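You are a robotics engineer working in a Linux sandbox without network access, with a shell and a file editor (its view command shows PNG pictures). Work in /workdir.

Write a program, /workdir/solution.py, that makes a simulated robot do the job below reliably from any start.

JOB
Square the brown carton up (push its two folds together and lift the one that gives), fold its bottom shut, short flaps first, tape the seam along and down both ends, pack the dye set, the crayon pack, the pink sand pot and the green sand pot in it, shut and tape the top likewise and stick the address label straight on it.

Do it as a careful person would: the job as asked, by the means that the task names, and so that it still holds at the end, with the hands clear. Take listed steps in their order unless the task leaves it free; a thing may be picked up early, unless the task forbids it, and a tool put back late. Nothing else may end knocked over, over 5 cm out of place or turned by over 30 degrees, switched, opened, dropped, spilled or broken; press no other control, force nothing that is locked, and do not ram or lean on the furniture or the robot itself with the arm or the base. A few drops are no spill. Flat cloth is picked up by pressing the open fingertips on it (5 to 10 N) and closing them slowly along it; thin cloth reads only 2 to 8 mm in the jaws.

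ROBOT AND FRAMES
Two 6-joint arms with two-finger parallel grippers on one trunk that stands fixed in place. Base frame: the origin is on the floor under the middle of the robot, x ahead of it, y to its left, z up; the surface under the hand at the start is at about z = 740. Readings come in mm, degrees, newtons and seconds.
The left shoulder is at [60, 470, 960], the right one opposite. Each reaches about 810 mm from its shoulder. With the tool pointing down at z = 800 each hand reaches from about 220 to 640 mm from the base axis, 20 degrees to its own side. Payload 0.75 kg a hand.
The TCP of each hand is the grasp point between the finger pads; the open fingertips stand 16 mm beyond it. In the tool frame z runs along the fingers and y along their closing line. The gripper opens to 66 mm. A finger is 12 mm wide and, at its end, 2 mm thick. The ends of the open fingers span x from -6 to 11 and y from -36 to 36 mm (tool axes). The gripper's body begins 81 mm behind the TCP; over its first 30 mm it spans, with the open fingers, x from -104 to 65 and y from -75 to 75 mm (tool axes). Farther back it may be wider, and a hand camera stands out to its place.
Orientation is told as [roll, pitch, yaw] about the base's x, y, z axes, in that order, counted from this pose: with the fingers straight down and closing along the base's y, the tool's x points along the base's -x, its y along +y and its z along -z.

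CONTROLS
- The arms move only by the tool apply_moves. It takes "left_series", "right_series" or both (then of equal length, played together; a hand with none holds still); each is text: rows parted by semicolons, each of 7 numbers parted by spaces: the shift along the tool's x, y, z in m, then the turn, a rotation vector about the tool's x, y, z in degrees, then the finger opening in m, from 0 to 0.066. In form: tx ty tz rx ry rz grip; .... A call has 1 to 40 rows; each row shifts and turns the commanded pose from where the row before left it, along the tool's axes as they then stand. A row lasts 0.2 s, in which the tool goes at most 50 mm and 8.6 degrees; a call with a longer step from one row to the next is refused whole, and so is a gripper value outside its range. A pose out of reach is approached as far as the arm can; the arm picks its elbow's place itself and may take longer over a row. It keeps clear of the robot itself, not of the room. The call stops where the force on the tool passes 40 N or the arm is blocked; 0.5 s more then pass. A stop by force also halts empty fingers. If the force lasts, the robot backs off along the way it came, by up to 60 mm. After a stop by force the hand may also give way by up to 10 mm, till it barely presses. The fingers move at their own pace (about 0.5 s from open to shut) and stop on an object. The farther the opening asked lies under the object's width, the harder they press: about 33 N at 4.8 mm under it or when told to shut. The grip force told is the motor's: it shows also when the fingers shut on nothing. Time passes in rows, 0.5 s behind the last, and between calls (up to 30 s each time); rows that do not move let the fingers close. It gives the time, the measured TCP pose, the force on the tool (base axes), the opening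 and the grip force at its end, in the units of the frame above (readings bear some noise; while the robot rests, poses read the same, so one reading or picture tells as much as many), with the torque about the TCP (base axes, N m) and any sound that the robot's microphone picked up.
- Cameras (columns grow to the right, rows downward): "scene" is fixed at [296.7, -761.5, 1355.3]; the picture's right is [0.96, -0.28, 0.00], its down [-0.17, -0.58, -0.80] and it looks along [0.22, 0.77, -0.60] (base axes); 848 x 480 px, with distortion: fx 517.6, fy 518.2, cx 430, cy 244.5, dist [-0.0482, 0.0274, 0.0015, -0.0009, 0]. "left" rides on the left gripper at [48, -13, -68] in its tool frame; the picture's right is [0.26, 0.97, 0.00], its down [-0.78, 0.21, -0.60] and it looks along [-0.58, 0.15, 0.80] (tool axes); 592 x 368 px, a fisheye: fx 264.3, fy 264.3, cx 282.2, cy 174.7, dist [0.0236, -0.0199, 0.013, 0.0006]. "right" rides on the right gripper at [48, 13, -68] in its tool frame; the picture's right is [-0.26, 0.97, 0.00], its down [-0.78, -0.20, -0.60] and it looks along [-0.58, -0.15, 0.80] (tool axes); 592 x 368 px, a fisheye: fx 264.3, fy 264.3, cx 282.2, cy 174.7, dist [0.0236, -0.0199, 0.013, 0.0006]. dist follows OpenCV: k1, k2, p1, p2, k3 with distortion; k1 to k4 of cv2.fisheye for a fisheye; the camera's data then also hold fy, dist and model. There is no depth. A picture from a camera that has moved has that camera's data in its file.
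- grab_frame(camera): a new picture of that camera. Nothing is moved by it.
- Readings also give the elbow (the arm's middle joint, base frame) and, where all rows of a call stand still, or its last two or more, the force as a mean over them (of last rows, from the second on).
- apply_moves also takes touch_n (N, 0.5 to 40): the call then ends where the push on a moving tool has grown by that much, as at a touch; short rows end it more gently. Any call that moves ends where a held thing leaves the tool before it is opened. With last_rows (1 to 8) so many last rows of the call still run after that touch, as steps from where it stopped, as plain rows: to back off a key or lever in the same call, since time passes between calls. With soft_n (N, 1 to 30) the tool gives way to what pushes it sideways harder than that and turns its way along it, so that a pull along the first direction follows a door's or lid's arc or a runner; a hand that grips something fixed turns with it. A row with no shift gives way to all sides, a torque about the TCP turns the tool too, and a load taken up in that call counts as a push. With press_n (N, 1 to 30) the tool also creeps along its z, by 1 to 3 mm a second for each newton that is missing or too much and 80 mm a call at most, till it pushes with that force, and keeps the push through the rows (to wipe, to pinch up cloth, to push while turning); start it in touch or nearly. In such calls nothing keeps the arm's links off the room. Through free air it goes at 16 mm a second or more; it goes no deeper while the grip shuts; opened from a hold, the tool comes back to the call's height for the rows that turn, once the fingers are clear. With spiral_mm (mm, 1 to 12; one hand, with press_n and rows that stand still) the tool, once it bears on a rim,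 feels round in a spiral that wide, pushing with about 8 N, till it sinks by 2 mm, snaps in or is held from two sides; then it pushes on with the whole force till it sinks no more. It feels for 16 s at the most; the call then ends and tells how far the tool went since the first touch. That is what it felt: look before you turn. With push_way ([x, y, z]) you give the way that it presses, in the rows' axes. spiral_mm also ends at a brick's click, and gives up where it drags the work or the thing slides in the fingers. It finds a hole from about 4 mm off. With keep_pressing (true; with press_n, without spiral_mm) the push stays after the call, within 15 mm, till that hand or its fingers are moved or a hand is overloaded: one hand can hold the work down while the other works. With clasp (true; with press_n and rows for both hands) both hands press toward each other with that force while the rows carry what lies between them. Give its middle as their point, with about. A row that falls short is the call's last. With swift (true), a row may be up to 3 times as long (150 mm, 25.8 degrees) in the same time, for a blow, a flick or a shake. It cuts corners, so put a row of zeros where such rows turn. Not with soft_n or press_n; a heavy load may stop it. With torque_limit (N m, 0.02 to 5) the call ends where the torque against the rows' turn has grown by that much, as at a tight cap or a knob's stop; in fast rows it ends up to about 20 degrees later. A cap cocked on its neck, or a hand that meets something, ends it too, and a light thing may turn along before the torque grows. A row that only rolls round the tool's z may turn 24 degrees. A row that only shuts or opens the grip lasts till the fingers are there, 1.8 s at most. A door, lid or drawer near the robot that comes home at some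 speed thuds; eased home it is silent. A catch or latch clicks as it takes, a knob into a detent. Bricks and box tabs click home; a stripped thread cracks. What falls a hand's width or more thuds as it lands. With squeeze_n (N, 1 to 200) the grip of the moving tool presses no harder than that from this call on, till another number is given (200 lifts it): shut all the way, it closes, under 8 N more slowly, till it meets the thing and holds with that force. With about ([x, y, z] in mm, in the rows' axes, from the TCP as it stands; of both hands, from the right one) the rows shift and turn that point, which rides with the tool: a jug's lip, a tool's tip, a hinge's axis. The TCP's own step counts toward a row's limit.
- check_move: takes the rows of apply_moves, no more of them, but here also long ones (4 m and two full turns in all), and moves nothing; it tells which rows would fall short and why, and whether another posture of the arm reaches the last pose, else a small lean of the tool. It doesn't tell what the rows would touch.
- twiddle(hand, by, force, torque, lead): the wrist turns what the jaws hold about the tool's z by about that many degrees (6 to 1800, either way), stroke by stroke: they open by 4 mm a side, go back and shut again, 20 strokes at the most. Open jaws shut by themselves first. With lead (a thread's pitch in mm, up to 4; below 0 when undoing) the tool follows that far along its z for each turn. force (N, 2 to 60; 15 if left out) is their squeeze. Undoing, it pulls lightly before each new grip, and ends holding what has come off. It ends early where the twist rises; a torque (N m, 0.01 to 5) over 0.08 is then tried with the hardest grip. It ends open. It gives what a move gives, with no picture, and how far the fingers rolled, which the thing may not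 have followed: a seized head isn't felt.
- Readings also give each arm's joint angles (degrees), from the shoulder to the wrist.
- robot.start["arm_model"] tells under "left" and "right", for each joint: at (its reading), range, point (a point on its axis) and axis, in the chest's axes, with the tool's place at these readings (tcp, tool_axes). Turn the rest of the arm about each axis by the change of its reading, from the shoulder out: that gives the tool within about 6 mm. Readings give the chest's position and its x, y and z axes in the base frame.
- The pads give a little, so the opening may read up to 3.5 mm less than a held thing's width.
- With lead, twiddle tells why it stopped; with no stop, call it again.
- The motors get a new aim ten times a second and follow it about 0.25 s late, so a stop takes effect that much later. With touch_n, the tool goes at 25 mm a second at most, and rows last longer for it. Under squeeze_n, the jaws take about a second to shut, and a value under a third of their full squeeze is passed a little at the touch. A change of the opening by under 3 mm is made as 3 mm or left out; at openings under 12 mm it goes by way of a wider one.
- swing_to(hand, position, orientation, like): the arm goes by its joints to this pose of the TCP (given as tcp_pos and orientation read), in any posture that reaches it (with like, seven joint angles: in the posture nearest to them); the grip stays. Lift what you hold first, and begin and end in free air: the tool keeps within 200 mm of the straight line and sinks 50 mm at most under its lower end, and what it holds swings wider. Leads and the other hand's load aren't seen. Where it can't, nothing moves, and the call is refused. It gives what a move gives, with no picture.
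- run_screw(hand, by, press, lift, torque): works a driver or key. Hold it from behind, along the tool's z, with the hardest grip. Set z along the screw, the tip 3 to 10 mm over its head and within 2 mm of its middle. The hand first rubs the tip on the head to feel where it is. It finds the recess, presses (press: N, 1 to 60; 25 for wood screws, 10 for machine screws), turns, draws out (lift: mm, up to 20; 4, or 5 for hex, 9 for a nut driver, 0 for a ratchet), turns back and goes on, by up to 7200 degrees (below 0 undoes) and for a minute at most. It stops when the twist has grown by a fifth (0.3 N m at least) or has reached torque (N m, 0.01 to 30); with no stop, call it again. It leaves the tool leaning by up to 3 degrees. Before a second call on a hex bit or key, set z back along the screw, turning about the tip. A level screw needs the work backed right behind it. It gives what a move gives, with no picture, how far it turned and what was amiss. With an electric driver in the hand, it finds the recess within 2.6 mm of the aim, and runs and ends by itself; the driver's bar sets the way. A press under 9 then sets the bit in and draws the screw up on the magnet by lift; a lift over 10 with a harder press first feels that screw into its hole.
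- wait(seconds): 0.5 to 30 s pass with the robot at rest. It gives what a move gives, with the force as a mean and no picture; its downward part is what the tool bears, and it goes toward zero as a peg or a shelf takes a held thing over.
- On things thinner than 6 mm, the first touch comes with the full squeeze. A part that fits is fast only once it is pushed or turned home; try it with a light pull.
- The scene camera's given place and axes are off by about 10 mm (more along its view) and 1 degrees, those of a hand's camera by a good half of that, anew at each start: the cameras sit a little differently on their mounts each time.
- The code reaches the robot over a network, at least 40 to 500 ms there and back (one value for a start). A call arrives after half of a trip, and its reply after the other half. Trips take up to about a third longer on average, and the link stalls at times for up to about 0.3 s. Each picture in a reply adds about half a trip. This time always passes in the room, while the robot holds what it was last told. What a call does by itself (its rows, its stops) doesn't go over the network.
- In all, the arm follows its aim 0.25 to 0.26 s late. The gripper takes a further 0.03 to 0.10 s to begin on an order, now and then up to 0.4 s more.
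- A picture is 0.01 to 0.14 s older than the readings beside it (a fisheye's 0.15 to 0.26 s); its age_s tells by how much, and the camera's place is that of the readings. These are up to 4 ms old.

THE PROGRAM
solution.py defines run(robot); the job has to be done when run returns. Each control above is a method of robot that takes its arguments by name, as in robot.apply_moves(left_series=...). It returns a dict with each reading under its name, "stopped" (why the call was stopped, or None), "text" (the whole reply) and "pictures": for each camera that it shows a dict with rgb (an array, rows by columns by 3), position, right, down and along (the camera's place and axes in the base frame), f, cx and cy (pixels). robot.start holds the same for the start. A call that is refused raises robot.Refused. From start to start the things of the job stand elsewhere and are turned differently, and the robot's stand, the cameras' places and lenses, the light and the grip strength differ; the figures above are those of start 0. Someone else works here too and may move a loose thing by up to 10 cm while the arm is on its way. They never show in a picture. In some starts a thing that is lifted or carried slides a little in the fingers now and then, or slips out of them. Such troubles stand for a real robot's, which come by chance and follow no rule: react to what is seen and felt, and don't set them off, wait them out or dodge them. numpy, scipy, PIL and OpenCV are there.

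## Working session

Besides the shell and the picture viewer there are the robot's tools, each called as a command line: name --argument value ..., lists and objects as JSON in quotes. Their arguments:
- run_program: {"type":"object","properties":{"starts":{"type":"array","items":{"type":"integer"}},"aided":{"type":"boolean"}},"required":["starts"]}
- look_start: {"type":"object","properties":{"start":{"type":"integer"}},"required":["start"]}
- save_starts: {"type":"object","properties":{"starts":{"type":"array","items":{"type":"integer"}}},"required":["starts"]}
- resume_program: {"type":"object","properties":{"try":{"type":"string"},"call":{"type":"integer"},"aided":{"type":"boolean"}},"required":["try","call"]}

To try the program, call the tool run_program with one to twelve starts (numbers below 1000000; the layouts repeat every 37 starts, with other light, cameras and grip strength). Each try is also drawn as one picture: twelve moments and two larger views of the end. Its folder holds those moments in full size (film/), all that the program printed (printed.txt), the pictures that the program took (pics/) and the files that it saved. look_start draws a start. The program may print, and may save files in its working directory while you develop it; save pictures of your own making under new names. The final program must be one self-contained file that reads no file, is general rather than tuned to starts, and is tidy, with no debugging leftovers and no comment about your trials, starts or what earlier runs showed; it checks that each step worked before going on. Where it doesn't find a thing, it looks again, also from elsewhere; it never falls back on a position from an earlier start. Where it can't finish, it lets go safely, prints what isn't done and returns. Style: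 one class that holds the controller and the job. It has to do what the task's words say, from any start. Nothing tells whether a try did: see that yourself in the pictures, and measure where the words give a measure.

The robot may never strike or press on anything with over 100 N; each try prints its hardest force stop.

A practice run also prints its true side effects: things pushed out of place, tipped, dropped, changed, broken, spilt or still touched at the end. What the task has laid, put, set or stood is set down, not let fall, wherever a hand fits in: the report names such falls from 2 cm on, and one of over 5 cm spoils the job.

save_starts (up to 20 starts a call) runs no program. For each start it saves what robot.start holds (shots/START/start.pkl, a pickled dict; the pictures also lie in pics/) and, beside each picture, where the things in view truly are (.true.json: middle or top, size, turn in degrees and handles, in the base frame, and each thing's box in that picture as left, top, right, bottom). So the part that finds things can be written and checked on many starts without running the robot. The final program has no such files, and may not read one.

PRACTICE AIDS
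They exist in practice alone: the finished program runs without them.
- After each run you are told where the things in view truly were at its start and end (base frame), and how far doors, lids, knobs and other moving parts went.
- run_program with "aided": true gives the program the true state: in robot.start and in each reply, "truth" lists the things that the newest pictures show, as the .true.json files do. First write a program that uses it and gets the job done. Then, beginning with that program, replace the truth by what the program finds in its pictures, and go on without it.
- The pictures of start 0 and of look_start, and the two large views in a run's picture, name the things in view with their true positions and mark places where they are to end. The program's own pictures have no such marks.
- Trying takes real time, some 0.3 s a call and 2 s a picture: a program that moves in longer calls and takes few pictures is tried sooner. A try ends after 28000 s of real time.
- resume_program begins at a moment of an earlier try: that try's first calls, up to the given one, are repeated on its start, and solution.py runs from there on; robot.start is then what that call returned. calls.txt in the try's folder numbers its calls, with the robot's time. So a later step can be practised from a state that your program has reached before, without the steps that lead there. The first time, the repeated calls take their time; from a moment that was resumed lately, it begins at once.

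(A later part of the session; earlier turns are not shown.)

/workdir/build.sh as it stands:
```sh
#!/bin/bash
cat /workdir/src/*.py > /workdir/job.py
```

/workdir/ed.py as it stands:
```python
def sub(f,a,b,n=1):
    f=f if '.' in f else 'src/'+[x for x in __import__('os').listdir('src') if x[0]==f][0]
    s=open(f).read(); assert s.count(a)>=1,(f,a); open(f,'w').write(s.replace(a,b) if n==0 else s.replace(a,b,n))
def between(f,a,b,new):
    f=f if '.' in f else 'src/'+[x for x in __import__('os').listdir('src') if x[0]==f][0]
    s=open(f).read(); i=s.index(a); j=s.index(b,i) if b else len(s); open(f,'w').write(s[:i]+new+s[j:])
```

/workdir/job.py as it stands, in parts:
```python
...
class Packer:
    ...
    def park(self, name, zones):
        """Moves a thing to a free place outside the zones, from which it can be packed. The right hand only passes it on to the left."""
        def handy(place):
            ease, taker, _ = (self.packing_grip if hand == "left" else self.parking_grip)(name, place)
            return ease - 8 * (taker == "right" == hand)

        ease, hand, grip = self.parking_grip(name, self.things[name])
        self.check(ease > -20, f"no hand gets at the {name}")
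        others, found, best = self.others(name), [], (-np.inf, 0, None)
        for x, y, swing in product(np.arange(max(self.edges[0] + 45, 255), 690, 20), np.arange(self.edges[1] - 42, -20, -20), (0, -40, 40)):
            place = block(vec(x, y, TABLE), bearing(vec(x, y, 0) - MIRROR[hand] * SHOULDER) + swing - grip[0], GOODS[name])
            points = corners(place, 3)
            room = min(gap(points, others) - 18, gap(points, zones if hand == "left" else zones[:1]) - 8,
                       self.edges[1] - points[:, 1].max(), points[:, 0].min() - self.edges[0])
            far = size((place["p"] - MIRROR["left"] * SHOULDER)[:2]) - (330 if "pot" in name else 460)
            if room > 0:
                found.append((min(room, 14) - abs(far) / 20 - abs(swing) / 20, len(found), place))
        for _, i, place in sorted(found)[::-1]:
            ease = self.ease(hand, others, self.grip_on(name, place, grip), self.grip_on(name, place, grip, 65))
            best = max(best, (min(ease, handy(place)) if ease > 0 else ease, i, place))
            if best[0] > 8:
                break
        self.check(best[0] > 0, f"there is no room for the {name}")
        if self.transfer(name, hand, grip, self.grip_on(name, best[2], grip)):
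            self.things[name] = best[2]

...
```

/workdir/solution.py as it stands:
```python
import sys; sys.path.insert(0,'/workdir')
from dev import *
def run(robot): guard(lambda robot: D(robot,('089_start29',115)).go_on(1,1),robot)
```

```bash
cd /workdir && cat src/h_tape.py; cat devsol.py; cat dev.py; cat t3.py
```

```text
    # ------------------------------------------------------------------ the tape

    def over_gun(self, gun, lift=140, back=75, tilt=5, grip=66):
        along = heading(gun["yaw"])
        return goal(gun["p"] - (42 + back) * along - 17 * np.cross(Z, along) + (8 + lift) * Z, lean(along, tilt), grip)

    def slide_gun(self, gun):
        """Slides the fallen tape gun by its handle to its place, turns it and tips it toward its plate, as far as one grip allows."""
        roll, pitch, _ = gun["lie"]
        yaw = self.gun_home["yaw"] + pitch * roll / 90
        tip, edge = (80, 61) if roll == 180 else (-.6 * roll, -.3 * roll)

        def route(count, aside, u, tilt, side):
            handle = turn(gun["yaw"] * Z) @ lain(vec(u, -17, 0), *gun["lie"])
            handle[2], R = max(handle[2] - 21, 8), lean(heading(gun["yaw"]), tilt, side)
            place = self.gun_home["p"] + aside * np.sign(tip) * heading(yaw + 90)
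            path = [goal(gun["p"] + handle + lift * Z, R, 60) for lift in (80, 0)]
            for shift, swing in ((.2, 0), (.4, 0), (.6, .05), (.8, .2), (1, .4), (1, .6), (1, .8), (1, 1)):
                T = turn(swing * wrap(yaw - gun["yaw"]) * Z)
                path.append(goal(gun["p"] + shift * (place - gun["p"]) + T @ handle + 4 * Z, T @ R, 0))
            pivot, upright = place - edge * heading(yaw + 90), path[-1]
            for T in [turn(t * tip * heading(yaw)) for t in (.3, .6, 1) if tip]:
                path.append(goal(pivot + T @ (upright["p"] - pivot), T @ upright["R"], 0))
            last = path[:count][-1]
            return path[:count] + [goal(last["p"] - 60 * last["R"][:, 2] + 10 * Z, last["R"], 66)]

        def worth(how):
            path, (_, aside, u, tilt, _) = route(*how), how
            ease = self.ease("right", obstacles, *path)
            return ease + 12 * len(path) * (ease > -8) - abs(tilt - 10) / 10 - (aside + u) / 10

        obstacles = self.others() + [self.outline(0, 950, 8)]
        how = max(product((4, 6, 7, 8, 10, 13), (70, 140), (-118, -72), (28, 10, -8, -25, -40), (1, -1)), key=worth)
        self.check(worth(how) > -20, "the hand doesn't get at the fallen tape gun")
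        above, down, *path, away = route(*how)
        self.fly(right=above, over=max(above["p"][2], 1000))
        self.go("right", down, step=18)
        self.ease_off("right")
        self.go("right", goal(grip=0), hold=1)
        self.check(self.holds("right"), "the fallen tape gun isn't in the fingers")
        self.go("right", *path, step=12, spin=4, hold=1)
        self.go("right", goal(grip=66), hold=3)
        self.go("right", away, step=15)

    def recover_gun(self):
        """Unless the tape gun is known to lie handily on its plate, searches for it and lays it so."""
        for _ in range(9):
            gun = self.things.get("tape gun") or self.search("right", "tape gun")
            home = self.gun_home or gun
            if gun["lie"] == FLAT and size(gun["p"] - home["p"]) < 150 and abs(wrap(gun["yaw"] - home["yaw"])) < 42:
                return
            del self.things["tape gun"]
            if not self.attempt(lambda: self.slide_gun(gun)):
                self.let_go()
        raise RuntimeError("the tape gun can't be picked up again")

    def find_gun(self):
        for _ in range(5):
            self.recover_gun()
            if self.hover("right", "tape gun", self.over_gun, 900):
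                return self.things["tape gun"]
        raise RuntimeError("the tape gun doesn't keep its place")

    def take_gun(self):
        """Takes the tape gun by its handle and lifts it a little, so that the butt comes to rest against the hand."""
        gun = self.find_gun()
        self.gun_home, above = self.gun_home or gun, self.over_gun(gun, 70, 0, 28, 46)
        del self.things["tape gun"]
        self.fly(right=above, bend=1 if self.solve("right", above["p"], above["R"], bend=-1) is None else -1)
        self.go("right", self.over_gun(gun, 0, 0, 28, 46), step=18)
        self.ease_off("right")
        self.go("right", goal(grip=0), hold=1)
        self.check_gun()
        self.lever["right"] = GUN_AXES @ ROLLER
        self.go("right", goal(self.want("right") + 30 * Z, push=3 * Z), goal(self.want("right") + 65 * Z, lean(heading(gun["yaw"]), 37)), step=12)
        self.check_gun()

    def check_gun(self):
        self.check(18 < self.opening("right") < 24.5, "the tape gun doesn't sit in the fingers")

    def sight_gun(self):
        """Measures with the left hand's camera where the roller sits in the right hand's grip."""
        self.check_gun()
        p, R = self.pose("right")
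        roller, share, _ = self.fit([self.look("left")], "tape", lambda *roller: [
            p + (part + roller) @ (R @ GUN_AXES).T for part in TAPE], ROLLER, (0, 2, 2))
        self.check(share > .3 and all(abs(roller - ROLLER) < (1, 16, 32)), "the tape gun has slid in the fingers")
        self.lever["right"] = GUN_AXES @ roller

    def put_gun(self):
        """Carries the tape gun back the way it came and lays it where it belongs, drawing it backward in case it droops."""
        G = turn(self.gun_home["yaw"] * Z)
        R, back = G @ GUN_AXES.T, -G[:, 0]
        p = self.gun_home["p"] + G @ vec(-42, -17, 11)
        if "right" in self.unsure:
            self.take_aim("right")
        while self.trail:
            self.fly(right=self.trail.pop(), bend=-1, step=25, spin=5)
            self.check(self.holds("right"), "the tape gun has slipped out")
        self.fly(right=goal(p + 70 * Z - 20 * back, R, push=3 * Z), bend=0, step=25, spin=5)
        self.go("right", goal(p + 40 * Z - 8 * back), step=15)
        self.set_down("right", p)
        self.check(self.holds("right"), "the tape gun has slipped out")
        self.things["tape gun"] = self.gun_home

    def leave_gun(self):
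        """Puts the tape gun down if the hand still has it, and takes the hand up."""
        for _ in range(2):
            if self.holds("right") and self.attempt(self.put_gun):
                break
        self.go("right", goal(grip=46, push=O), hold=1)
        self.lever["right"], self.trail = O, []
        self.fly(right=self.raised("right", self.state["right"], 900), bend=0)

    def restore_gun(self):
        """Sees to it that the tape gun lies as it lay."""
        for _ in range(4):
            gun = self.find_gun()
            if size(gun["p"] - self.gun_home["p"]) < 25 and abs(wrap(gun["yaw"] - self.gun_home["yaw"])) < 15:
                return
            self.persist(self.take_gun, 3)
            self.leave_gun()
        raise RuntimeError("the tape gun isn't back in its place")

    def gun_at(self, u, z, pitch, push=O, v=0):
        """A waypoint with the roller's axis level over the seam's line and the gun pitched down from a."""
        along, side = cos(pitch) * self.a - sin(pitch) * Z, np.cross(self.a, Z)
        skew = np.degrees((GUN_AXES.T @ self.lever["right"] - ROLLER)[2] / ROLLER[0])
        R = np.column_stack([along, np.cross(side, along), side]) @ turn(np.clip(skew, -4, 7) * Y) @ GUN_AXES.T
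        return goal(self.spot(u, v, z) - R @ self.lever["right"], R, push=push + 2 * Z)

    def dab(self, u, z, pitch, way):
        """Presses the roller on harder and harder till the tape is heard to take. Gives how far in it was aimed."""
        self.heard = ""
        for depth in range(0, 28, 3):
            self.go("right", self.gun_at(u + depth * way @ self.a, z + depth * way[2], pitch, min(depth, 4) * way), step=4)
            if "rip" in self.heard:
                break
        self.check("rip" in self.heard, "the tape doesn't take")
        return depth

    def top_pitch(self, u, rim):
        """The gun's pitch on the top: clear of the left hand, but with the wrist well bent."""
        for pitch in range(104 if u > 50 else 116, 90, -2):
            q = self.solve("right", *map(self.gun_at(u, rim + 12, pitch).get, "pR"), bend=1)
            if q is not None and q[4] > 24 and -110 < q[3] < 0:
                break
        return pitch

    def tape_half(self, rim):
        """Tapes the right end wall and the seam from there past its middle, while the left hand holds the carton."""
        at, pitch = self.gun_at, self.top_pitch(99, rim)
        flat = turn((self.yaw + 180) * Z) @ GUN_AXES.T
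        for pose in (goal(self.spot(200, 15, TABLE + 100) - flat @ self.lever["right"], flat, push=3 * Z), at(195, rim + 52, 153)):
            self.fly(right=pose, bend=-1, step=25, spin=5, hold=2)
            self.trail.append(pose)
            self.check_gun()
        self.sight_gun()
        self.move(goal(push=3 * self.a - 16 * Z), [at(170, rim - 26, 158), at(141, rim - 30, 158)], step=14)
        self.check_gun()
        self.check(self.lack("right") < 16, "the tape gun doesn't get beside the end wall")
        self.settle("right")
        self.dab(131, rim - 30, 158, -self.a)
        self.move(goal(push=-16 * Z), [at(150, rim - 25, 158), at(152, rim + 30, 150)], step=12)
        self.fly(right=at(130, rim + 42, pitch), spin=5)
        self.check_gun()
        self.go("right", at(99, rim + 36, pitch), at(99, rim + 22, pitch), step=8)
        self.settle("right")
        height = rim + 14 - self.dab(99, rim + 14, pitch, -Z)
        for u in (68, 40, 12, -18):
            self.heard, pitch = "", self.top_pitch(u, rim)
            self.go("right", at(u, height, pitch, -4 * Z, 3), step=6)
            for _ in range(3):
                if "rip" not in self.heard:
                    height -= 2
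                    self.go("right", *[at(u + back, height, pitch, -4 * Z, 3) for back in (35, 0)], step=6)
            self.check("rip" in self.heard, "the tape doesn't run")
        self.heard = ""
        self.go("right", at(-16, rim + 45, pitch), step=10)
        self.fly(right=at(-6, rim + 52, 154), bend=-1, spin=5)
        self.fly(right=at(205, rim + 70, 154), bend=-1, spin=5, hold=2)
        self.check("snap" in self.heard, "the tape isn't cut")

    def spin_carton(self, rim):
        """Turns the carton clockwise (or a little back) and onto its station, in strokes with opposite corners between the open fingers."""
        def both(yaw, side, off, z, push=0, shift=O):
            out = heading(yaw + side * 45)
            corner = LONG * heading(yaw) + side * WIDE * heading(yaw + 90) + (off - 25) * out
            tips = {k: self.middle + shift + k * corner + z * Z for k in (-1, 1)}
            return [goal(p, turn(np.interp(p[0], (232, 265), (0, 18)) * out) @ lean(-k * out, 13), 66, -push * k * out) for k, p in tips.items()]

        path = []
        while not path or self.yaw > SEAM + 2:
            top, side = max((wrap(self.yaw + 35 * k + 120, 180) - 120, k) for k in (-1, 1))
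            first, shift = top - 35 * side, self.station - self.middle
            last = first - min(self.yaw - SEAM, top + 141)
            if not path:
                self.fly(*both(first, side, 25, rim + 35), over=rim + 35)
            path = [both(yaw - 35 * side, side, 30, rim + 35) for yaw in (-100, -70, -45) if path and yaw < top]
            path += [both(first, side, 20, rim + 25), both(first, side, 18, rim - 28), both(first, side, 0, rim - 28, 4)]
            self.move(*zip(*path), step=14, spin=4)
            self.check(max(self.pose(h)[0][2] for h in HANDS) < rim - 12, "the carton's corners aren't between the fingers")
            path = [both(first + t * (last - first), side, 0, rim - 28, 4, min(2 * t, 1) * shift) for t in np.arange(1, 7) / 6]
            path += [both(last, side, 18, rim - 28, 0, shift), both(last, side, 22, rim + 30, 0, shift)]
            try:
                self.move(*zip(*path), step=14, spin=4)
            finally:
                self.set_carton(self.station, self.yaw + bearing(self.want("right") - self.want("left")) - top)

    def lay_strip(self, side):
        """Sets the carton right on its station, holds it shut and tapes its right half."""
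        rim = RIM[side]
        self.find_carton(side, 15)
        for leeway in (1, 1.2, 1.5):
            if abs(self.yaw - SEAM - 3) > 6 * leeway or size(self.middle - self.station - 4 * X) > 16 * leeway:
                self.spin_carton(rim)
                self.find_carton(side, 15)
        self.check(abs(self.yaw - SEAM) < 15, "the carton doesn't turn")
        self.hold_shut(rim)
        self.take_gun()
        self.tape_half(rim)
        self.leave_gun()
        self.go("left", goal(self.want("left") + 60 * Z, push=O), step=15)

    def tape(self, side):
        """Tapes the seam and both ends in two overlapping strips; for the second, the carton's other end counts as its right one."""
        for about in (0, 180):
            self.set_carton(self.middle, self.yaw + about)
            self.persist(lambda: self.lay_strip(side), 8, self.recover_gun)
            self.recover_gun()
import sys; sys.path.insert(0,'/workdir')
from dev import *
def run(robot): guard(lambda robot: D(robot).go_on(),robot)
"""dev wrapper round job.Packer: logging, truth, states"""
import sys,os,pickle,time,traceback,subprocess
sys.path.insert(0,'/workdir')
from job import *
import job
np.set_printoptions(precision=1,suppress=True,linewidth=200)
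DRY=bool(os.environ.get('DRY'))
CAL9={'left':vec(1.11,.45,-.46,-2.86,-1.78,.58,2.4,3.07,-.39,.43,-.1,-.06),'right':vec(.39,.48,-.6,-1.98,-.66,2.39,9.97,1.57,-7.78,.44,-.07,.1)}
def cloud(h,st):
    p,R,e,w=forward(h,st['q']); P=np.vstack([fingers(st['grip']),BODY])@R.T+p
    return P,np.vstack([np.linspace(p-130*R[:,2],w,4),np.linspace(w,e,10)])
GP=np.vstack(GUN+[box(-42,135,-58,24,-29,-29)[:6]])-vec(-39,-17,-20)
TMAX=1750; STATES={}; T0=time.time()
def load_state(state):
    if isinstance(state,tuple): return pickle.loads(pickle.load(open(f'/workdir/runs/{state[0]}/states.pkl','rb'))[state[1]])
    return pickle.load(open(f'/workdir/st/{state}.pkl','rb'))
class D(Packer):
    verbose=1
    def __init__(s,robot,state=None):
        if not DRY: sys.stdout=open('log.txt','w',buffering=1)
        s.n=0; s.T={}; s.last=''
        Packer.__init__(s,robot); s.note(robot.start)
        if state: s.__dict__.update(load_state(state)); s.__dict__.pop('verbose',0)
        if isinstance(state,tuple): s.n=state[1]
    def note(s,r):
        for t in r.get('truth',[]):
            n=t['name']
            if n=='sand pot':
                old=[k for k in s.T if k.startswith('sand pot')]; near=sorted((size(vec(*s.T[k]['centre'])-t['centre']),k) for k in old)
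                n=near[0][1] if near and (near[0][0]<30 or len(old)>1) else 'sand pot %d'%len(old)
            s.T[n]=t
    def where(s):
        return next((f'{x.name}:{x.lineno}' for x in traceback.extract_stack()[::-1] if x.name not in('where','call','move','go','fly','plan','check','settle','sight_gun','gun_sits','show','raised','wrapper','look')),'')
    def plan(s,paths,*a,**k):
        S=Packer.plan(s,paths,*a,**k)
        if DRY:
            w=set(); n=len(next(iter(S.values())))
            for i in range(n):
                C={h:cloud(h,S[h][i] if h in S else s.state[h]) for h in HANDS}; d=lambda A,B:np.linalg.norm(A[:,None]-B[None],axis=2).min()
                g=min(d(C['left'][0],C['right'][0])-8,d(C['left'][0],C['right'][1])-40,d(C['left'][1],C['right'][0])-40,d(C['left'][1],C['right'][1])-75)
                if g<15: w.add('HANDS NEAR %d'%(g//10*10))
                for h in S:
                    q=S[h][i]['q']; wr=forward(h,q)[3]
                    if q[2]<BENT-6: w.add(h+' STRETCHED')
                    if spare(q)<2: w.add(h+' LIMIT')
                    if abs(q[4])<10 and not (len(a)>2 and a[2] is not None): w.add(h+' SINGULAR')
                    if gap(C[h][0],[DECK])<15 or (wr[0]<212 and wr[2]<880): w.add(h+' DECK')
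                    if C[h][0][20:,2].min()<745: w.add(h+' TABLE')
                    if h=='right' and s.lever[h].any() and not s.where().startswith(('take_gun','set_down','leave_gun')):
                        P=S[h][i]['p']+GP@(S[h][i]['R']@GUN_AXES).T
                        if P[:,2].min()<TABLE+22: w.add('GUN LOW %d'%((P[:,2].min()-TABLE)//5*5))
                        if gap(P,s.others())<30: w.add('GUN NEAR THING')
            if hasattr(s,'W'): s.W|={x+'@'+s.where().split(':')[0] for x in w}
            elif w or os.environ.get('Q'): print('  ',s.where(),n,*sorted(w),*[np.round(S[h][-1]['q']).astype(int) for h in S])
        return S
    def check(s,good,trouble):
        if not DRY: Packer.check(s,good,trouble)
    def call(s,name,**kw):
        r=Packer.call(s,name,**kw); s.n+=1; s.note(r)
        if DRY: return r
        if s.reply['time_s']>TMAX: raise TimeoutError('time cap')
        STATES[s.n]=pickle.dumps({**{k:v for k,v in s.__dict__.items() if k not in('robot','views','reply')},'reply':{k:v for k,v in s.reply.items() if k not in('pictures','truth')}})
        if name in('apply_moves','wait'):
            if s.verbose or r['stopped']:
                print(f"[{s.n}|{s.reply['time_s']:.0f}] {s.where()}",*[s.show(h) for h in HANDS if h+'_series' in kw],(r['stopped'] or '')[:130]+s.roller(),r.get('heard',''),end=''); c=s.cartons(); print('' if c==s.last else ' | '+c); s.last=c
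            x={k:r[k] for k in r if not k.startswith(('left','right','chest','stopped in')) and k not in('stopped','text','time_s','truth','pictures','stops so far','heard')}
            if x and name!='wait': print('     ',str(x)[:160])
        return r
    def show(s,h):
        p,R=s.pose(h); i=lambda v:','.join('%.0f'%x for x in v); return f"{h[0]} {i(p)} e {i(p-s.want(h))} g{s.opening(h):.0f} F{size(s.force(h)):.0f}"
    def cartons(s):
        o=[f"{''.join(w[0] for w in k.split()[2:])}{t['now']:.0f}" for k,t in s.T.items() if k.startswith('brown carton ') and 'now' in t and abs(t['now'])>3.5 and k[13:] not in('back wall','right wall')]
        t=s.T.get('brown carton')
        if not t or 'brown carton back wall' not in s.T: return ''
        return '%.0f,%.0f,%.0f y%.0f t%.0f '%(*(vec(*t['centre'])+s.T['brown carton back wall']['centre'])/2,t['yaw'],t['tilt'])+' '.join(sorted(o))
    def save(s,name):
        if DRY: return
        pickle.dump({k:v for k,v in s.__dict__.items() if k not in('robot','views')},open(f'/workdir/st/{name}.pkl','wb')); print('SAVED',name,'call',s.n,os.getcwd())
    def pic(s,cam): return s.call('grab_frame',camera=cam)['pictures'][cam]
    def take_stock(s):
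        if DRY:
            s.things,s.edges=pickle.load(open(f'/workdir/lay/{s.robot.arg}.pkl','rb')); s.things['tape gun']['lie']=FLAT; label,s.flat=s.things['label'],s.things.pop('flat carton')
            s.things['feeder']=block(label['p']+26*heading(label['yaw']+90),label['yaw'],(120,118,74)); return
        s.verbose=0; Packer.take_stock(s); s.verbose=1; pickle.dump(({**s.things,'flat carton':s.flat},s.edges),open('lay.pkl','wb')); print('EDGES',s.edges,'ERR',s.error)
    def choose_station(s):
        z=Packer.choose_station(s); s.zones=z; print('STATION',s.station,s.aside,s.landing); return z
    def choose_place(s):
        p=Packer.choose_place(s); f=s.flat; s.place=dict(p); print('PLACE',vec(*f['p'][:2],f['yaw']),'->',vec(*p['p'][:2],p['yaw'])); return p
    def park(s,n,z):
        a=s.things[n]['p']; s.zones=z; Packer.park(s,n,z); print('PARKED',n,a[:2],s.things[n]['p'][:2])
    def go_on(s,first=0,last=99):
        for i,(n,f) in enumerate(s.steps()):
            if first<=i<=last:
                if not DRY: print('STEP',i,n,'call',s.n,'wall %.0f cpu %.0f'%(time.time()-T0,time.process_time()))
                f()
        s.let_go()
        if not DRY: print('END call',s.n)
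    def tfind(s,name):
        if name=='flat carton':
            t=s.T['brown carton']; return block(vec(*t['centre'][:2],TABLE)+75*heading(t['yaw']),t['yaw'],SIZES[name])
        t=s.T[{'tape gun':'red tape gun','pink sand pot':'sand pot 0','green sand pot':'sand pot 1','label':'address label'}.get(name,name)]
        b=block(vec(*t['centre'][:2],TABLE),t['yaw'],SIZES[name])
        return b
    def find_carton(s,form,angle=0,hands=HANDS):
        if DRY:
            rg=np.random.default_rng(s.n+int(os.environ.get('SEED',0))*1000); J=float(os.environ.get('JIT',0))
            jit=J*rg.uniform(-1,1,4)*{'lying':(5,5,2,2),'standing':(22,22,14,4),'bottom':(12,12,8,0),'top':(12,12,8,0),'open':(12,12,5,0)}[form]
            s.fit=lambda v,c,sh,g,st:(vec(*g)+(jit if len(g)==4 else 0),1,1); s.look=lambda h:None
            return Packer.find_carton(s,form,angle,hands)
        g=(*s.middle[:2],s.yaw); a=Packer.find_carton(s,form,angle,hands); t=s.T['brown carton']; b=vec(*s.T['brown carton back wall']['centre']); yaw=s.yaw+wrap(t['yaw']-s.yaw,180)
        c=vec(*t['centre']) if form=='lying' else b-76.75*heading(yaw+90) if form=='standing' else (b+t['centre'])/2
        s.gauge=(s.middle-c)*(1,1,0); print('   CARTON',form,'guess',vec(*g),'seen',vec(*s.middle[:2],s.yaw,a),'err',vec(*(s.middle-c)[:2],s.yaw-yaw),'share %.2f'%s.share,s.cartons()); return a
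    def fit(s,*a):
        r=Packer.fit(s,*a); s.share=r[1]; s.best=r[0]; s.fits=getattr(s,'fits',[])[-4:]+['%d/%.2f'%(r[2]/100,r[1])]
        if a[1]=='white' and not a[3][0]: print('   LABEL ON',r)
        return r
    def locate(s,views,name,*a):
        if DRY: return s.things.setdefault(name,s.gun_home)
        b=Packer.locate(s,views,name,*a)
        if b is None: print('   NOT SEEN',name,'%.2f'%s.share); return b
        try: t=min((s.tfind(n) for n in ([name] if 'pot' not in name else list(GOODS)[:2])),key=lambda t:size(t['p']-b['p'])); e=vec(*(b['p']-t['p'])[:2],0 if 'pot' in name else wrap(b['yaw']-t['yaw'],180))
        except KeyError: e=None
        print('   SEEN',name,vec(*b['p'][:2],b['yaw']),'err',e,*((b['lie'],'tilt',s.T.get('red tape gun',{}).get('tilt'),*s.fits) if name=='tape gun' and not a else ('%.2f'%s.share,))); return b
    def look(s,h):
        if DRY: return None
        v=Packer.look(s,h)
        if s.verbose: pickle.dump((v,s.T,{k:x for k,x in s.__dict__.items() if k in('error','things','state','middle','yaw','lever','grey','edges')},s.where(),s.pose('right')),open(f"{s.n:03d}_{h}.pkl",'wb'))
        return v
    def sight_gun(s):
        if DRY: s.lever['right']=GUN_AXES@(ROLLER+float(os.environ.get('JIT',0))*np.random.default_rng(s.n).choice([-13,23])*Z); return
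        try: Packer.sight_gun(s)
        finally: print('   LEVER',GUN_AXES.T@s.lever['right'],'%.2f'%s.share,s.roller())
    def check_grip(s,h,n,t):
        if DRY: return
        s.check(s.holds(h),"not in the fingers")
        try: Packer.check_grip(s,h,n,t)
        finally: print('   GRIP',n,s.best,'%.2f'%s.share)
    def holds(s,h): return s.state[h]['grip']==0 if DRY else Packer.holds(s,h)
    def attempt(s,f):
        try: f()
        except RuntimeError as t:
            if DRY and 'room for' not in str(t) and 'no hand' not in str(t): raise
            s.trouble=str(t); print('TROUBLE',s.n,str(t)[:100],[f"{x.name}:{x.lineno}" for x in traceback.extract_tb(t.__traceback__) if x.name not in('attempt','<lambda>','move','go','fly','check','halt','persist')][-2:])
            if not DRY: s.pic('scene')
            return False
        return True
    def roller(s):
        if DRY or 'red tape gun' not in s.T or not s.lever['right'].any(): return ''
        G,R=s.gunpose(GUN_AXES); r=G+R@vec(141,-50,0); p,T=s.pose('right'); t=s.T['brown carton']; a=heading(s.yaw+wrap(t['yaw']-s.yaw,180))
        d=r-(vec(*t['centre'])+s.T['brown carton back wall']['centre'])/2-49.75*Z
        return ' roller %.0f,%.0f,%.0f RO %.0f,%.0f,%.0f'%(d@a,d@np.cross(Z,a),d[2],*GUN_AXES.T@T.T@(r-p))
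    def gunpose(s,Rtg):
        from scipy.optimize import least_squares
        t=s.T['red tape gun']; G=vec(*t['centre']); hd=vec(*t['handles'][0])-G; R0=s.pose('right')[1]@Rtg
        def f(x):
            R=turn(x)@R0; return np.r_[R@vec(-93.4,-17,0)-hd,np.degrees(np.arccos(np.clip(R[2,2],-1,1)))-t['tilt'],np.hypot(*R[:2,0])*wrap(bearing(R[:,0])-t['yaw'])]
        return G,turn(least_squares(f,np.zeros(3)+.01).x)@R0
def guard(f,robot):
    if DRY: return f(robot)
    try: f(robot)
    except Exception as e:
        print('FAIL',repr(e),[f"{x.name}:{x.lineno}" for x in traceback.extract_tb(e.__traceback__)][1:6]); robot.grab_frame(camera='scene')
    pickle.dump(STATES,open('states.pkl','wb'))
import os,sys; os.environ['DRY']='1'
from sweep import *
def one(a):
    i,k=a; rg=np.random.default_rng(i*100+k)
    s=D(Mock(str(i))); s.W=set(); s.take_stock(); s.check=lambda g,t:(None if g or not('room' in t or 'no hand' in t) else Packer.check(s,g,t))
    s.edges=s.edges+rg.choice([-5,0,5],2)
    for n in GOODS: s.things[n]['p']=s.things[n]['p']+vec(*rg.uniform(-4,4,2),0)
    if k:
        n=list(GOODS)[k%4]
        for _ in range(100):
            b={**s.things[n],'p':s.things[n]['p']+rg.uniform(30,100)*heading(rg.uniform(0,360))}; P=corners(b,4)
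            if gap(P,s.others(n)+[s.flat])>15 and P[:,0].min()>s.edges[0]+5 and P[:,1].max()<s.edges[1]-5: s.things[n]=b; break
    s.pic=lambda c:0; s.transfer=lambda *a:True; s.fly=s.go=s.move=lambda *a,**k:None
    def tug(name): raise ZeroDivisionError(name)
    s.tug=tug; o=io.StringIO(); r=''
    with contextlib.redirect_stdout(o):
        try:
            s.make_room(); s.set_carton(s.station-s.aside*heading(SEAM),SEAM); s.things['carton']=s.open_carton=s.outline(0,913,5); n1=o.getvalue().count('PARKED')
            for n in STOWED: s.pack(n)
        except Exception as e: r=repr(e)+' '+[l for l in ['']+o.getvalue().split('\n') if 'TROUBLE' in l or not l][-2 if o.getvalue().endswith('\n') else -1][:60]
    return a,r,o.getvalue().count('PARKED')
if __name__=='__main__':
    R=Pool(2).map(one,list(product(eval(sys.argv[1]),eval(sys.argv[2]))),1)
    for a,r,n in R:
        if r: print(a,r,n)
    print(np.bincount([n for _,_,n in R]))
```

```bash
cd /workdir && export OMP_NUM_THREADS=1 && python3 - <<'E'
from ed import *
sub('i',"(min(ease, handy(place)) if ease > 0 else ease, i, place)","(min(max(ease, 1), handy(place)) if ease > -4 else ease, i, place)")
E
bash build.sh && time python3 t3.py "[3,26,12,25,4]" "range(5)"; cat plan.py | head -40
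```

```text
(26, 1) ZeroDivisionError('green sand pot') TROUBLE 0 no hand gets at the green sand pot ['park:90', 'pa 2
(12, 3) ZeroDivisionError('crayon pack') TROUBLE 0 no hand gets at the crayon pack ['park:90', 'park: 3
[ 0  0  2  6 12  5]
"""plan.py last starts...: dry run of the job on stored layouts, with a drawing"""
import sys,os; sys.path.insert(0,'/workdir')
from sweep import *
import copy
def one(i):
    s=D(Mock(str(i))); s.W=set(); o=io.StringIO(); s.take_stock(); T0=copy.deepcopy({**s.things,'f':s.flat}); t=time.time()
    with contextlib.redirect_stdout(o):
        s.check=lambda g,t:g or ('room' in t or 'no hand' in t) and 1/0 if 0 else (None if g or not('room' in t or 'no hand' in t) else Packer.check(s,g,'   '+t[6:]))
        tr(s,s.make_room); T1=copy.deepcopy(s.things)
        tr(s,lambda:s.go_on(2,int(sys.argv[1])))
    im=np.full((230,560,3),255,np.uint8); px=lambda P:np.int32(np.c_[(560-P[:,1])/2.4,(720-P[:,0])/2.4])
    def dr(b,c,t=1): cv2.polylines(im,[cv2.convexHull(px(corners(b)))],True,c,t)
    for b in getattr(s,'zones',[]): dr(b,(200,200,200))
    for b in T0.values(): dr(b,(255,0,0))
    for b in T1.values(): dr(b,(0,0,255))
    dr(s.place,(0,160,0)); cv2.polylines(im,[px(vec((720,s.edges[1]),s.edges,(s.edges[0],-780)))],False,0); cv2.putText(im,str(i),(5,15),0,.5,0)
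    W=sorted(w for w in s.W if not w.startswith(('HANDS NEAR 10','HANDS NEAR 0@fold_long')))
    return f'{i} '+' '.join(l for l in o.getvalue().split('\n') if l.startswith(('STA','PLA')))+f" parks {o.getvalue().count('PARKED')} {time.time()-t:.0f}s "+'; '.join(W).replace('HANDS NEAR','HN'),im
if __name__=='__main__':
    R=Pool(2).map(one,[int(a) for a in sys.argv[2:]])
    for o,_ in R: print(o)
    I=[r[1] for r in R]; I+=[I[0]*0]*(-len(I)%3); cv2.imwrite('/workdir/v/a.png',np.vstack([np.hstack(I[k:k+3]) for k in range(0,len(I),3)]))
real	0m53.009s
user	1m41.582s
sys	0m0.101s
```

```bash
cd /workdir && export OMP_NUM_THREADS=1 && time DRY=1 JIT=1 python3 plan.py 9 31 29 26 4 && cp job.py solution.py && python3 -c "import solution" && cp -r src src_091
```

```text
31 PLACE [ 510.5 -201.   -89. ] -> [ 440. -140.  -90.] STATION [410. -10.   0.] 50 -50 parks 3 16s GUN LOW 10@tape_half; GUN LOW 20@tape_half; GUN LOW 5@dab; GUN LOW 5@tape_half; HN 0@sweep
29 PLACE [ 408. -149.  -90.] -> [420. -80. -83.] STATION [380. -10.   0.] 30 -30 parks 4 18s GUN LOW 10@tape_half; GUN LOW 15@put_gun; GUN LOW 20@put_gun; GUN LOW 20@tape_half; GUN LOW 5@dab; GUN LOW 5@tape_half; HN 0@sweep
26 PLACE [ 491.5 -347.   -64. ] -> [ 440. -180.  -90.] STATION [380. -10.   0.] 30 -30 parks 3 16s GUN LOW 10@tape_half; GUN LOW 20@tape_half; GUN LOW 5@dab; GUN LOW 5@tape_half; HN 0@sweep
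4 PLACE [ 488. -203.   13.] -> [ 380. -180.  -83.] STATION [350. -50.   0.] 50 -50 parks 3 18s GUN LOW 10@tape_half; GUN LOW 15@put_gun; GUN LOW 20@put_gun; GUN LOW 20@tape_half; GUN LOW 5@dab; GUN LOW 5@tape_half; HN 0@sweep; left DECK@spin_carton; right DECK@dab; right DECK@stand_up; right DECK@tape_half; right SINGULAR@slide
real	0m36.370s
user	1m8.208s
sys	0m0.103s
```

run_program --starts '[253,251,248,255,256,226,233,234,222,229,240,243]' --aided false

```text
start 253: the program ran to its end; ended at 1455 s after 630 calls; force stops 0; side effects: none; picture: runs/091_start253/film.png
truly, at the start (base frame, mm): dye set middle [410.0, 277.0, 756.0], turned -3.0 degrees; brown carton inside top [468.0, -125.0, 818.0], turned -90.0 degrees; crayon pack middle [407.0, 88.0, 751.0], turned -21.0 degrees; sand pot middle [569.0, 52.0, 759.0], turned 45.0 degrees; sand pot middle [547.0, 214.0, 759.0], turned -78.0 degrees; address label middle [655.0, 140.0, 815.0], turned -90.0 degrees; brown carton left bottom flap middle [428.0, -90.0, 748.0], turned to 0.0 degrees (shut 90.0, open 0.0); brown carton front bottom flap middle [424.0, -125.0, 742.0], turned to 0.0 degrees (shut 90.0, open 0.0); brown carton back bottom flap middle [424.0, -275.0, 751.0], turned to 0.0 degrees (shut 90.0, open 0.0); brown carton left wall middle [510.0, -90.0, 748.0], turned to 2.0 degrees (shut 90.0, open 0.0); brown carton right bottom flap middle [428.0, -310.0, 744.0], turned to -0.0 degrees (shut 90.0, open 0.0); brown carton back wall middle [510.0, -275.0, 751.0], turned to 178.0 degrees (shut 90.0, open 0.0); brown carton right wall middle [510.0, -310.0, 744.0], turned to 2.0 degrees (shut 90.0, open 0.0); brown carton left top flap middle [592.0, -90.0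, 748.0], turned to 0.0 degrees (shut 90.0, open 0.0); brown carton front top flap middle [596.0, -125.0, 742.0], turned to 0.0 degrees (shut 90.0, open 0.0); brown carton back top flap middle [596.0, -275.0, 751.0], turned to 0.0 degrees (shut 90.0, open 0.0)
truly, at the end (base frame, mm): brown carton middle [482.0, 0.0, 790.0], turned -83.0 degrees; address label middle [370.0, -17.0, 840.0], turned -172.0 degrees; brown carton right top flap middle [414.0, -86.0, 832.0], turned to 93.6 degrees (shut 90.0, open 0.0); brown carton right wall middle [420.0, -124.0, 790.0], turned to 87.4 degrees (shut 90.0, open 0.0); brown carton left wall middle [392.0, 98.0, 790.0], turned to 87.4 degrees (shut 90.0, open 0.0); brown carton left top flap middle [398.0, 61.0, 834.0], turned to 90.5 degrees (shut 90.0, open 0.0); red tape gun middle [542.0, -541.0, 769.0], turned 12.0 degrees; brown carton back top flap middle [368.0, -21.0, 838.0], turned to 90.4 degrees (shut 90.0, open 0.0); brown carton right bottom flap middle [414.0, -86.0, 745.0], turned to 89.7 degrees (shut 90.0, open 0.0); brown carton front top flap middle [444.0, -5.0, 838.0], turned to 90.3 degrees (shut 90.0, open 0.0); brown carton back wall middle [330.0, -26.0, 790.0], turned to 92.6 degrees (shut 90.0, open 0.0); label feeder middle [681.0, 140.0, 777.0], turned -90.0 degrees
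truly, parts that move: brown carton left bottom flap turns from 90 (shut) to 0 (open) degrees: 0 at the start, 0 to 155.1 on the way, 89.7 at the end; brown carton front bottom flap turns from 90 (shut) to 0 (open) degrees: 0 at the start, -1.5 to 90.4 on the way, 90 at the end; brown carton back bottom flap turns from 90 (shut) to 0 (open) degrees: 0 at the start, -8.7 to 90.4 on the way, 90 at the end; brown carton left wall turns from 90 (shut) to 0 (open) degrees: 2 at the start, 2 to 103.9 on the way, 87.4 at the end; brown carton right bottom flap turns from 90 (shut) to 0 (open) degrees: -0 at the start, -0 to 155 on the way, 89.7 at the end; brown carton back wall turns from 90 (shut) to 0 (open) degrees: 178 at the start, 76.1 to 178 on the way, 92.6 at the end; brown carton right wall turns from 90 (shut) to 0 (open) degrees: 2 at the start, 2 to 103.9 on the way, 87.4 at the end; brown carton left top flap turns from 90 (shut) to 0 (open) degrees: 0 at the start, -1.2 to 147.5 on the way, 90.5 at the end
That didn't work: stopped in row 6 (left hand): the held thing left the tool; the commanded pose is now the measured one
That didn't work: stopped in row 11 (right hand): the held thing left the tool; the commanded pose is now the measured one
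The carton is packed, taped and labelled.

start 251: the program ran to its end; ended at 1348 s after 582 calls; force stops 0; side effects: none; picture: runs/091_start251/film.png
truly, at the start (base frame, mm): brown carton middle [410.0, -75.0, 742.0], turned -90.0 degrees; dye set middle [587.0, 20.0, 756.0], turned 109.0 degrees; brown carton inside top [368.0, -75.0, 818.0], turned -90.0 degrees; crayon pack middle [451.0, 151.0, 751.0], turned 112.0 degrees; sand pot middle [357.0, 195.0, 759.0], turned -26.0 degrees; sand pot middle [303.0, 110.0, 759.0], turned -174.0 degrees; address label middle [555.0, 190.0, 815.0], turned -90.0 degrees; label feeder middle [581.0, 190.0, 777.0], turned -90.0 degrees; brown carton left bottom flap middle [328.0, -40.0, 748.0], turned to 0.0 degrees (shut 90.0, open 0.0); brown carton front bottom flap middle [324.0, -75.0, 742.0], turned to 0.0 degrees (shut 90.0, open 0.0); brown carton left wall middle [410.0, -40.0, 748.0], turned to 2.0 degrees (shut 90.0, open 0.0); brown carton back bottom flap middle [324.0, -225.0, 751.0], turned to 0.0 degrees (shut 90.0, open 0.0); brown carton left top flap middle [492.0, -40.0, 748.0], turned to 0.0 degrees (shut 90.0, open 0.0); brown carton back wall middle [410.0, -225.0, 751.0], turned to 178.0 degrees (shut 90.0, open 0.0); brown carton right bottom flap middle [328.0, -260.0, 744.0], turned to -0.0 degrees (shut 90.0, open 0.0); brown carton front top flap middle [496.0, -75.0, 742.0], turned to 0.0 degrees (shut 90.0, open 0.0)
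truly, at the end (base frame, mm): brown carton middle [457.0, 9.0, 790.0], turned -78.0 degrees; address label middle [352.0, -19.0, 840.0], turned -169.0 degrees; red tape gun middle [440.0, -497.0, 769.0], turned 9.0 degrees; brown carton right wall middle [406.0, -120.0, 790.0], turned to 87.4 degrees (shut 90.0, open 0.0); brown carton right top flap middle [396.0, -83.0, 832.0], turned to 93.9 degrees (shut 90.0, open 0.0); brown carton left top flap middle [368.0, 62.0, 834.0], turned to 90.8 degrees (shut 90.0, open 0.0); brown carton left wall middle [359.0, 99.0, 790.0], turned to 87.4 degrees (shut 90.0, open 0.0); label feeder middle [581.0, 190.0, 777.0], turned -90.0 degrees; brown carton back top flap middle [345.0, -22.0, 838.0], turned to 90.4 degrees (shut 90.0, open 0.0); brown carton right bottom flap middle [396.0, -83.0, 745.0], turned to 89.7 degrees (shut 90.0, open 0.0); brown carton front top flap middle [419.0, 1.0, 838.0], turned to 90.3 degrees (shut 90.0, open 0.0); brown carton back wall middle [308.0, -30.0, 790.0], turned to 92.6 degrees (shut 90.0, open 0.0)
truly, parts that move: brown carton left bottom flap turns from 90 (shut) to 0 (open) degrees: 0 at the start, 0 to 156.9 on the way, 89.7 at the end; brown carton front bottom flap turns from 90 (shut) to 0 (open) degrees: 0 at the start, -1.6 to 90.4 on the way, 90 at the end; brown carton left wall turns from 90 (shut) to 0 (open) degrees: 2 at the start, 2 to 104.3 on the way, 87.4 at the end; brown carton back bottom flap turns from 90 (shut) to 0 (open) degrees: 0 at the start, -11.9 to 90.5 on the way, 90 at the end; brown carton left top flap turns from 90 (shut) to 0 (open) degrees: 0 at the start, -2.1 to 147.5 on the way, 90.8 at the end; brown carton back wall turns from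 90 (shut) to 0 (open) degrees: 178 at the start, 75.7 to 178 on the way, 92.6 at the end; brown carton right bottom flap turns from 90 (shut) to 0 (open) degrees: -0 at the start, -0 to 154.9 on the way, 89.7 at the end; brown carton front top flap turns from 90 (shut) to 0 (open) degrees: 0 at the start, 0 to 90.4 on the way, 90.3 at the end
That didn't work: the crayon pack sits badly in the fingers
The carton is packed, taped and labelled.

start 248: the program ran to its end; ended at 1334 s after 616 calls; force stops 0; side effects: none; picture: runs/091_start248/film.png
truly, at the start (base frame, mm): brown carton middle [460.0, -268.0, 742.0], turned -63.0 degrees; dye set middle [360.0, -22.0, 756.0], turned 2.0 degrees; brown carton inside top [423.0, -287.0, 818.0], turned -63.0 degrees; crayon pack middle [501.0, 34.0, 751.0], turned 17.0 degrees; sand pot middle [555.0, 203.0, 759.0], turned -53.0 degrees; sand pot middle [604.0, 60.0, 759.0], turned 122.0 degrees; address label middle [648.0, -97.0, 815.0], turned -81.0 degrees; brown carton front bottom flap middle [383.0, -307.0, 742.0], turned to 0.0 degrees (shut 90.0, open 0.0); brown carton back bottom flap middle [450.0, -441.0, 751.0], turned to 0.0 degrees (shut 90.0, open 0.0); brown carton left bottom flap middle [371.0, -274.0, 748.0], turned to 0.0 degrees (shut 90.0, open 0.0); brown carton back wall middle [528.0, -402.0, 751.0], turned to 178.0 degrees (shut 90.0, open 0.0); brown carton left wall middle [445.0, -237.0, 748.0], turned to 2.0 degrees (shut 90.0, open 0.0); brown carton front top flap middle [538.0, -230.0, 742.0], turned to 0.0 degrees (shut 90.0, open 0.0); brown carton left top flap middle [518.0, -200.0, 748.0], turned to 0.0 degrees (shut 90.0, open 0.0); brown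 carton back top flap middle [605.0, -364.0, 751.0], turned to 0.0 degrees (shut 90.0, open 0.0); red tape gun middle [494.0, -646.0, 769.0], turned 10.0 degrees
truly, at the end (base frame, mm): brown carton middle [452.0, 12.0, 790.0], turned -79.0 degrees; address label middle [345.0, -11.0, 840.0], turned 12.0 degrees; brown carton right top flap middle [390.0, -79.0, 832.0], turned to 93.8 degrees (shut 90.0, open 0.0); brown carton right wall middle [399.0, -116.0, 790.0], turned to 87.4 degrees (shut 90.0, open 0.0); brown carton left top flap middle [364.0, 66.0, 834.0], turned to 90.8 degrees (shut 90.0, open 0.0); brown carton left wall middle [355.0, 103.0, 790.0], turned to 87.4 degrees (shut 90.0, open 0.0); brown carton back top flap middle [340.0, -17.0, 838.0], turned to 90.4 degrees (shut 90.0, open 0.0); brown carton right bottom flap middle [390.0, -79.0, 745.0], turned to 89.7 degrees (shut 90.0, open 0.0); brown carton front top flap middle [414.0, 5.0, 838.0], turned to 90.3 degrees (shut 90.0, open 0.0); brown carton back wall middle [303.0, -25.0, 790.0], turned to 92.6 degrees (shut 90.0, open 0.0); red tape gun middle [491.0, -642.0, 769.0], turned 10.0 degrees; label feeder middle [673.0, -93.0, 777.0], turned -81.0 degrees
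truly, parts that move: brown carton front bottom flap turns from 90 (shut) to 0 (open) degrees: 0 at the start, -1.5 to 90.4 on the way, 90 at the end; brown carton back bottom flap turns from 90 (shut) to 0 (open) degrees: 0 at the start, -7.9 to 90.4 on the way, 90 at the end; brown carton left bottom flap turns from 90 (shut) to 0 (open) degrees: 0 at the start, 0 to 150.8 on the way, 89.7 at the end; brown carton back wall turns from 90 (shut) to 0 (open) degrees: 178 at the start, 76.1 to 178 on the way, 92.6 at the end; brown carton left wall turns from 90 (shut) to 0 (open) degrees: 2 at the start, 2 to 103.9 on the way, 87.4 at the end; brown carton front top flap turns from 90 (shut) to 0 (open) degrees: 0 at the start, -0.2 to 90.3 on the way, 90.3 at the end; brown carton left top flap turns from 90 (shut) to 0 (open) degrees: 0 at the start, -1 to 147.4 on the way, 90.8 at the end; brown carton back top flap turns from 90 (shut) to 0 (open) degrees: 0 at the start, -1.2 to 90.4 on the way, 90.4 at the end
That didn't work: the dye set isn't in the fingers
The carton is packed, taped and labelled.

start 255: the program ran to its end; ended at 1341 s after 619 calls; force stops 0; side effects: none; picture: runs/091_start255/film.png
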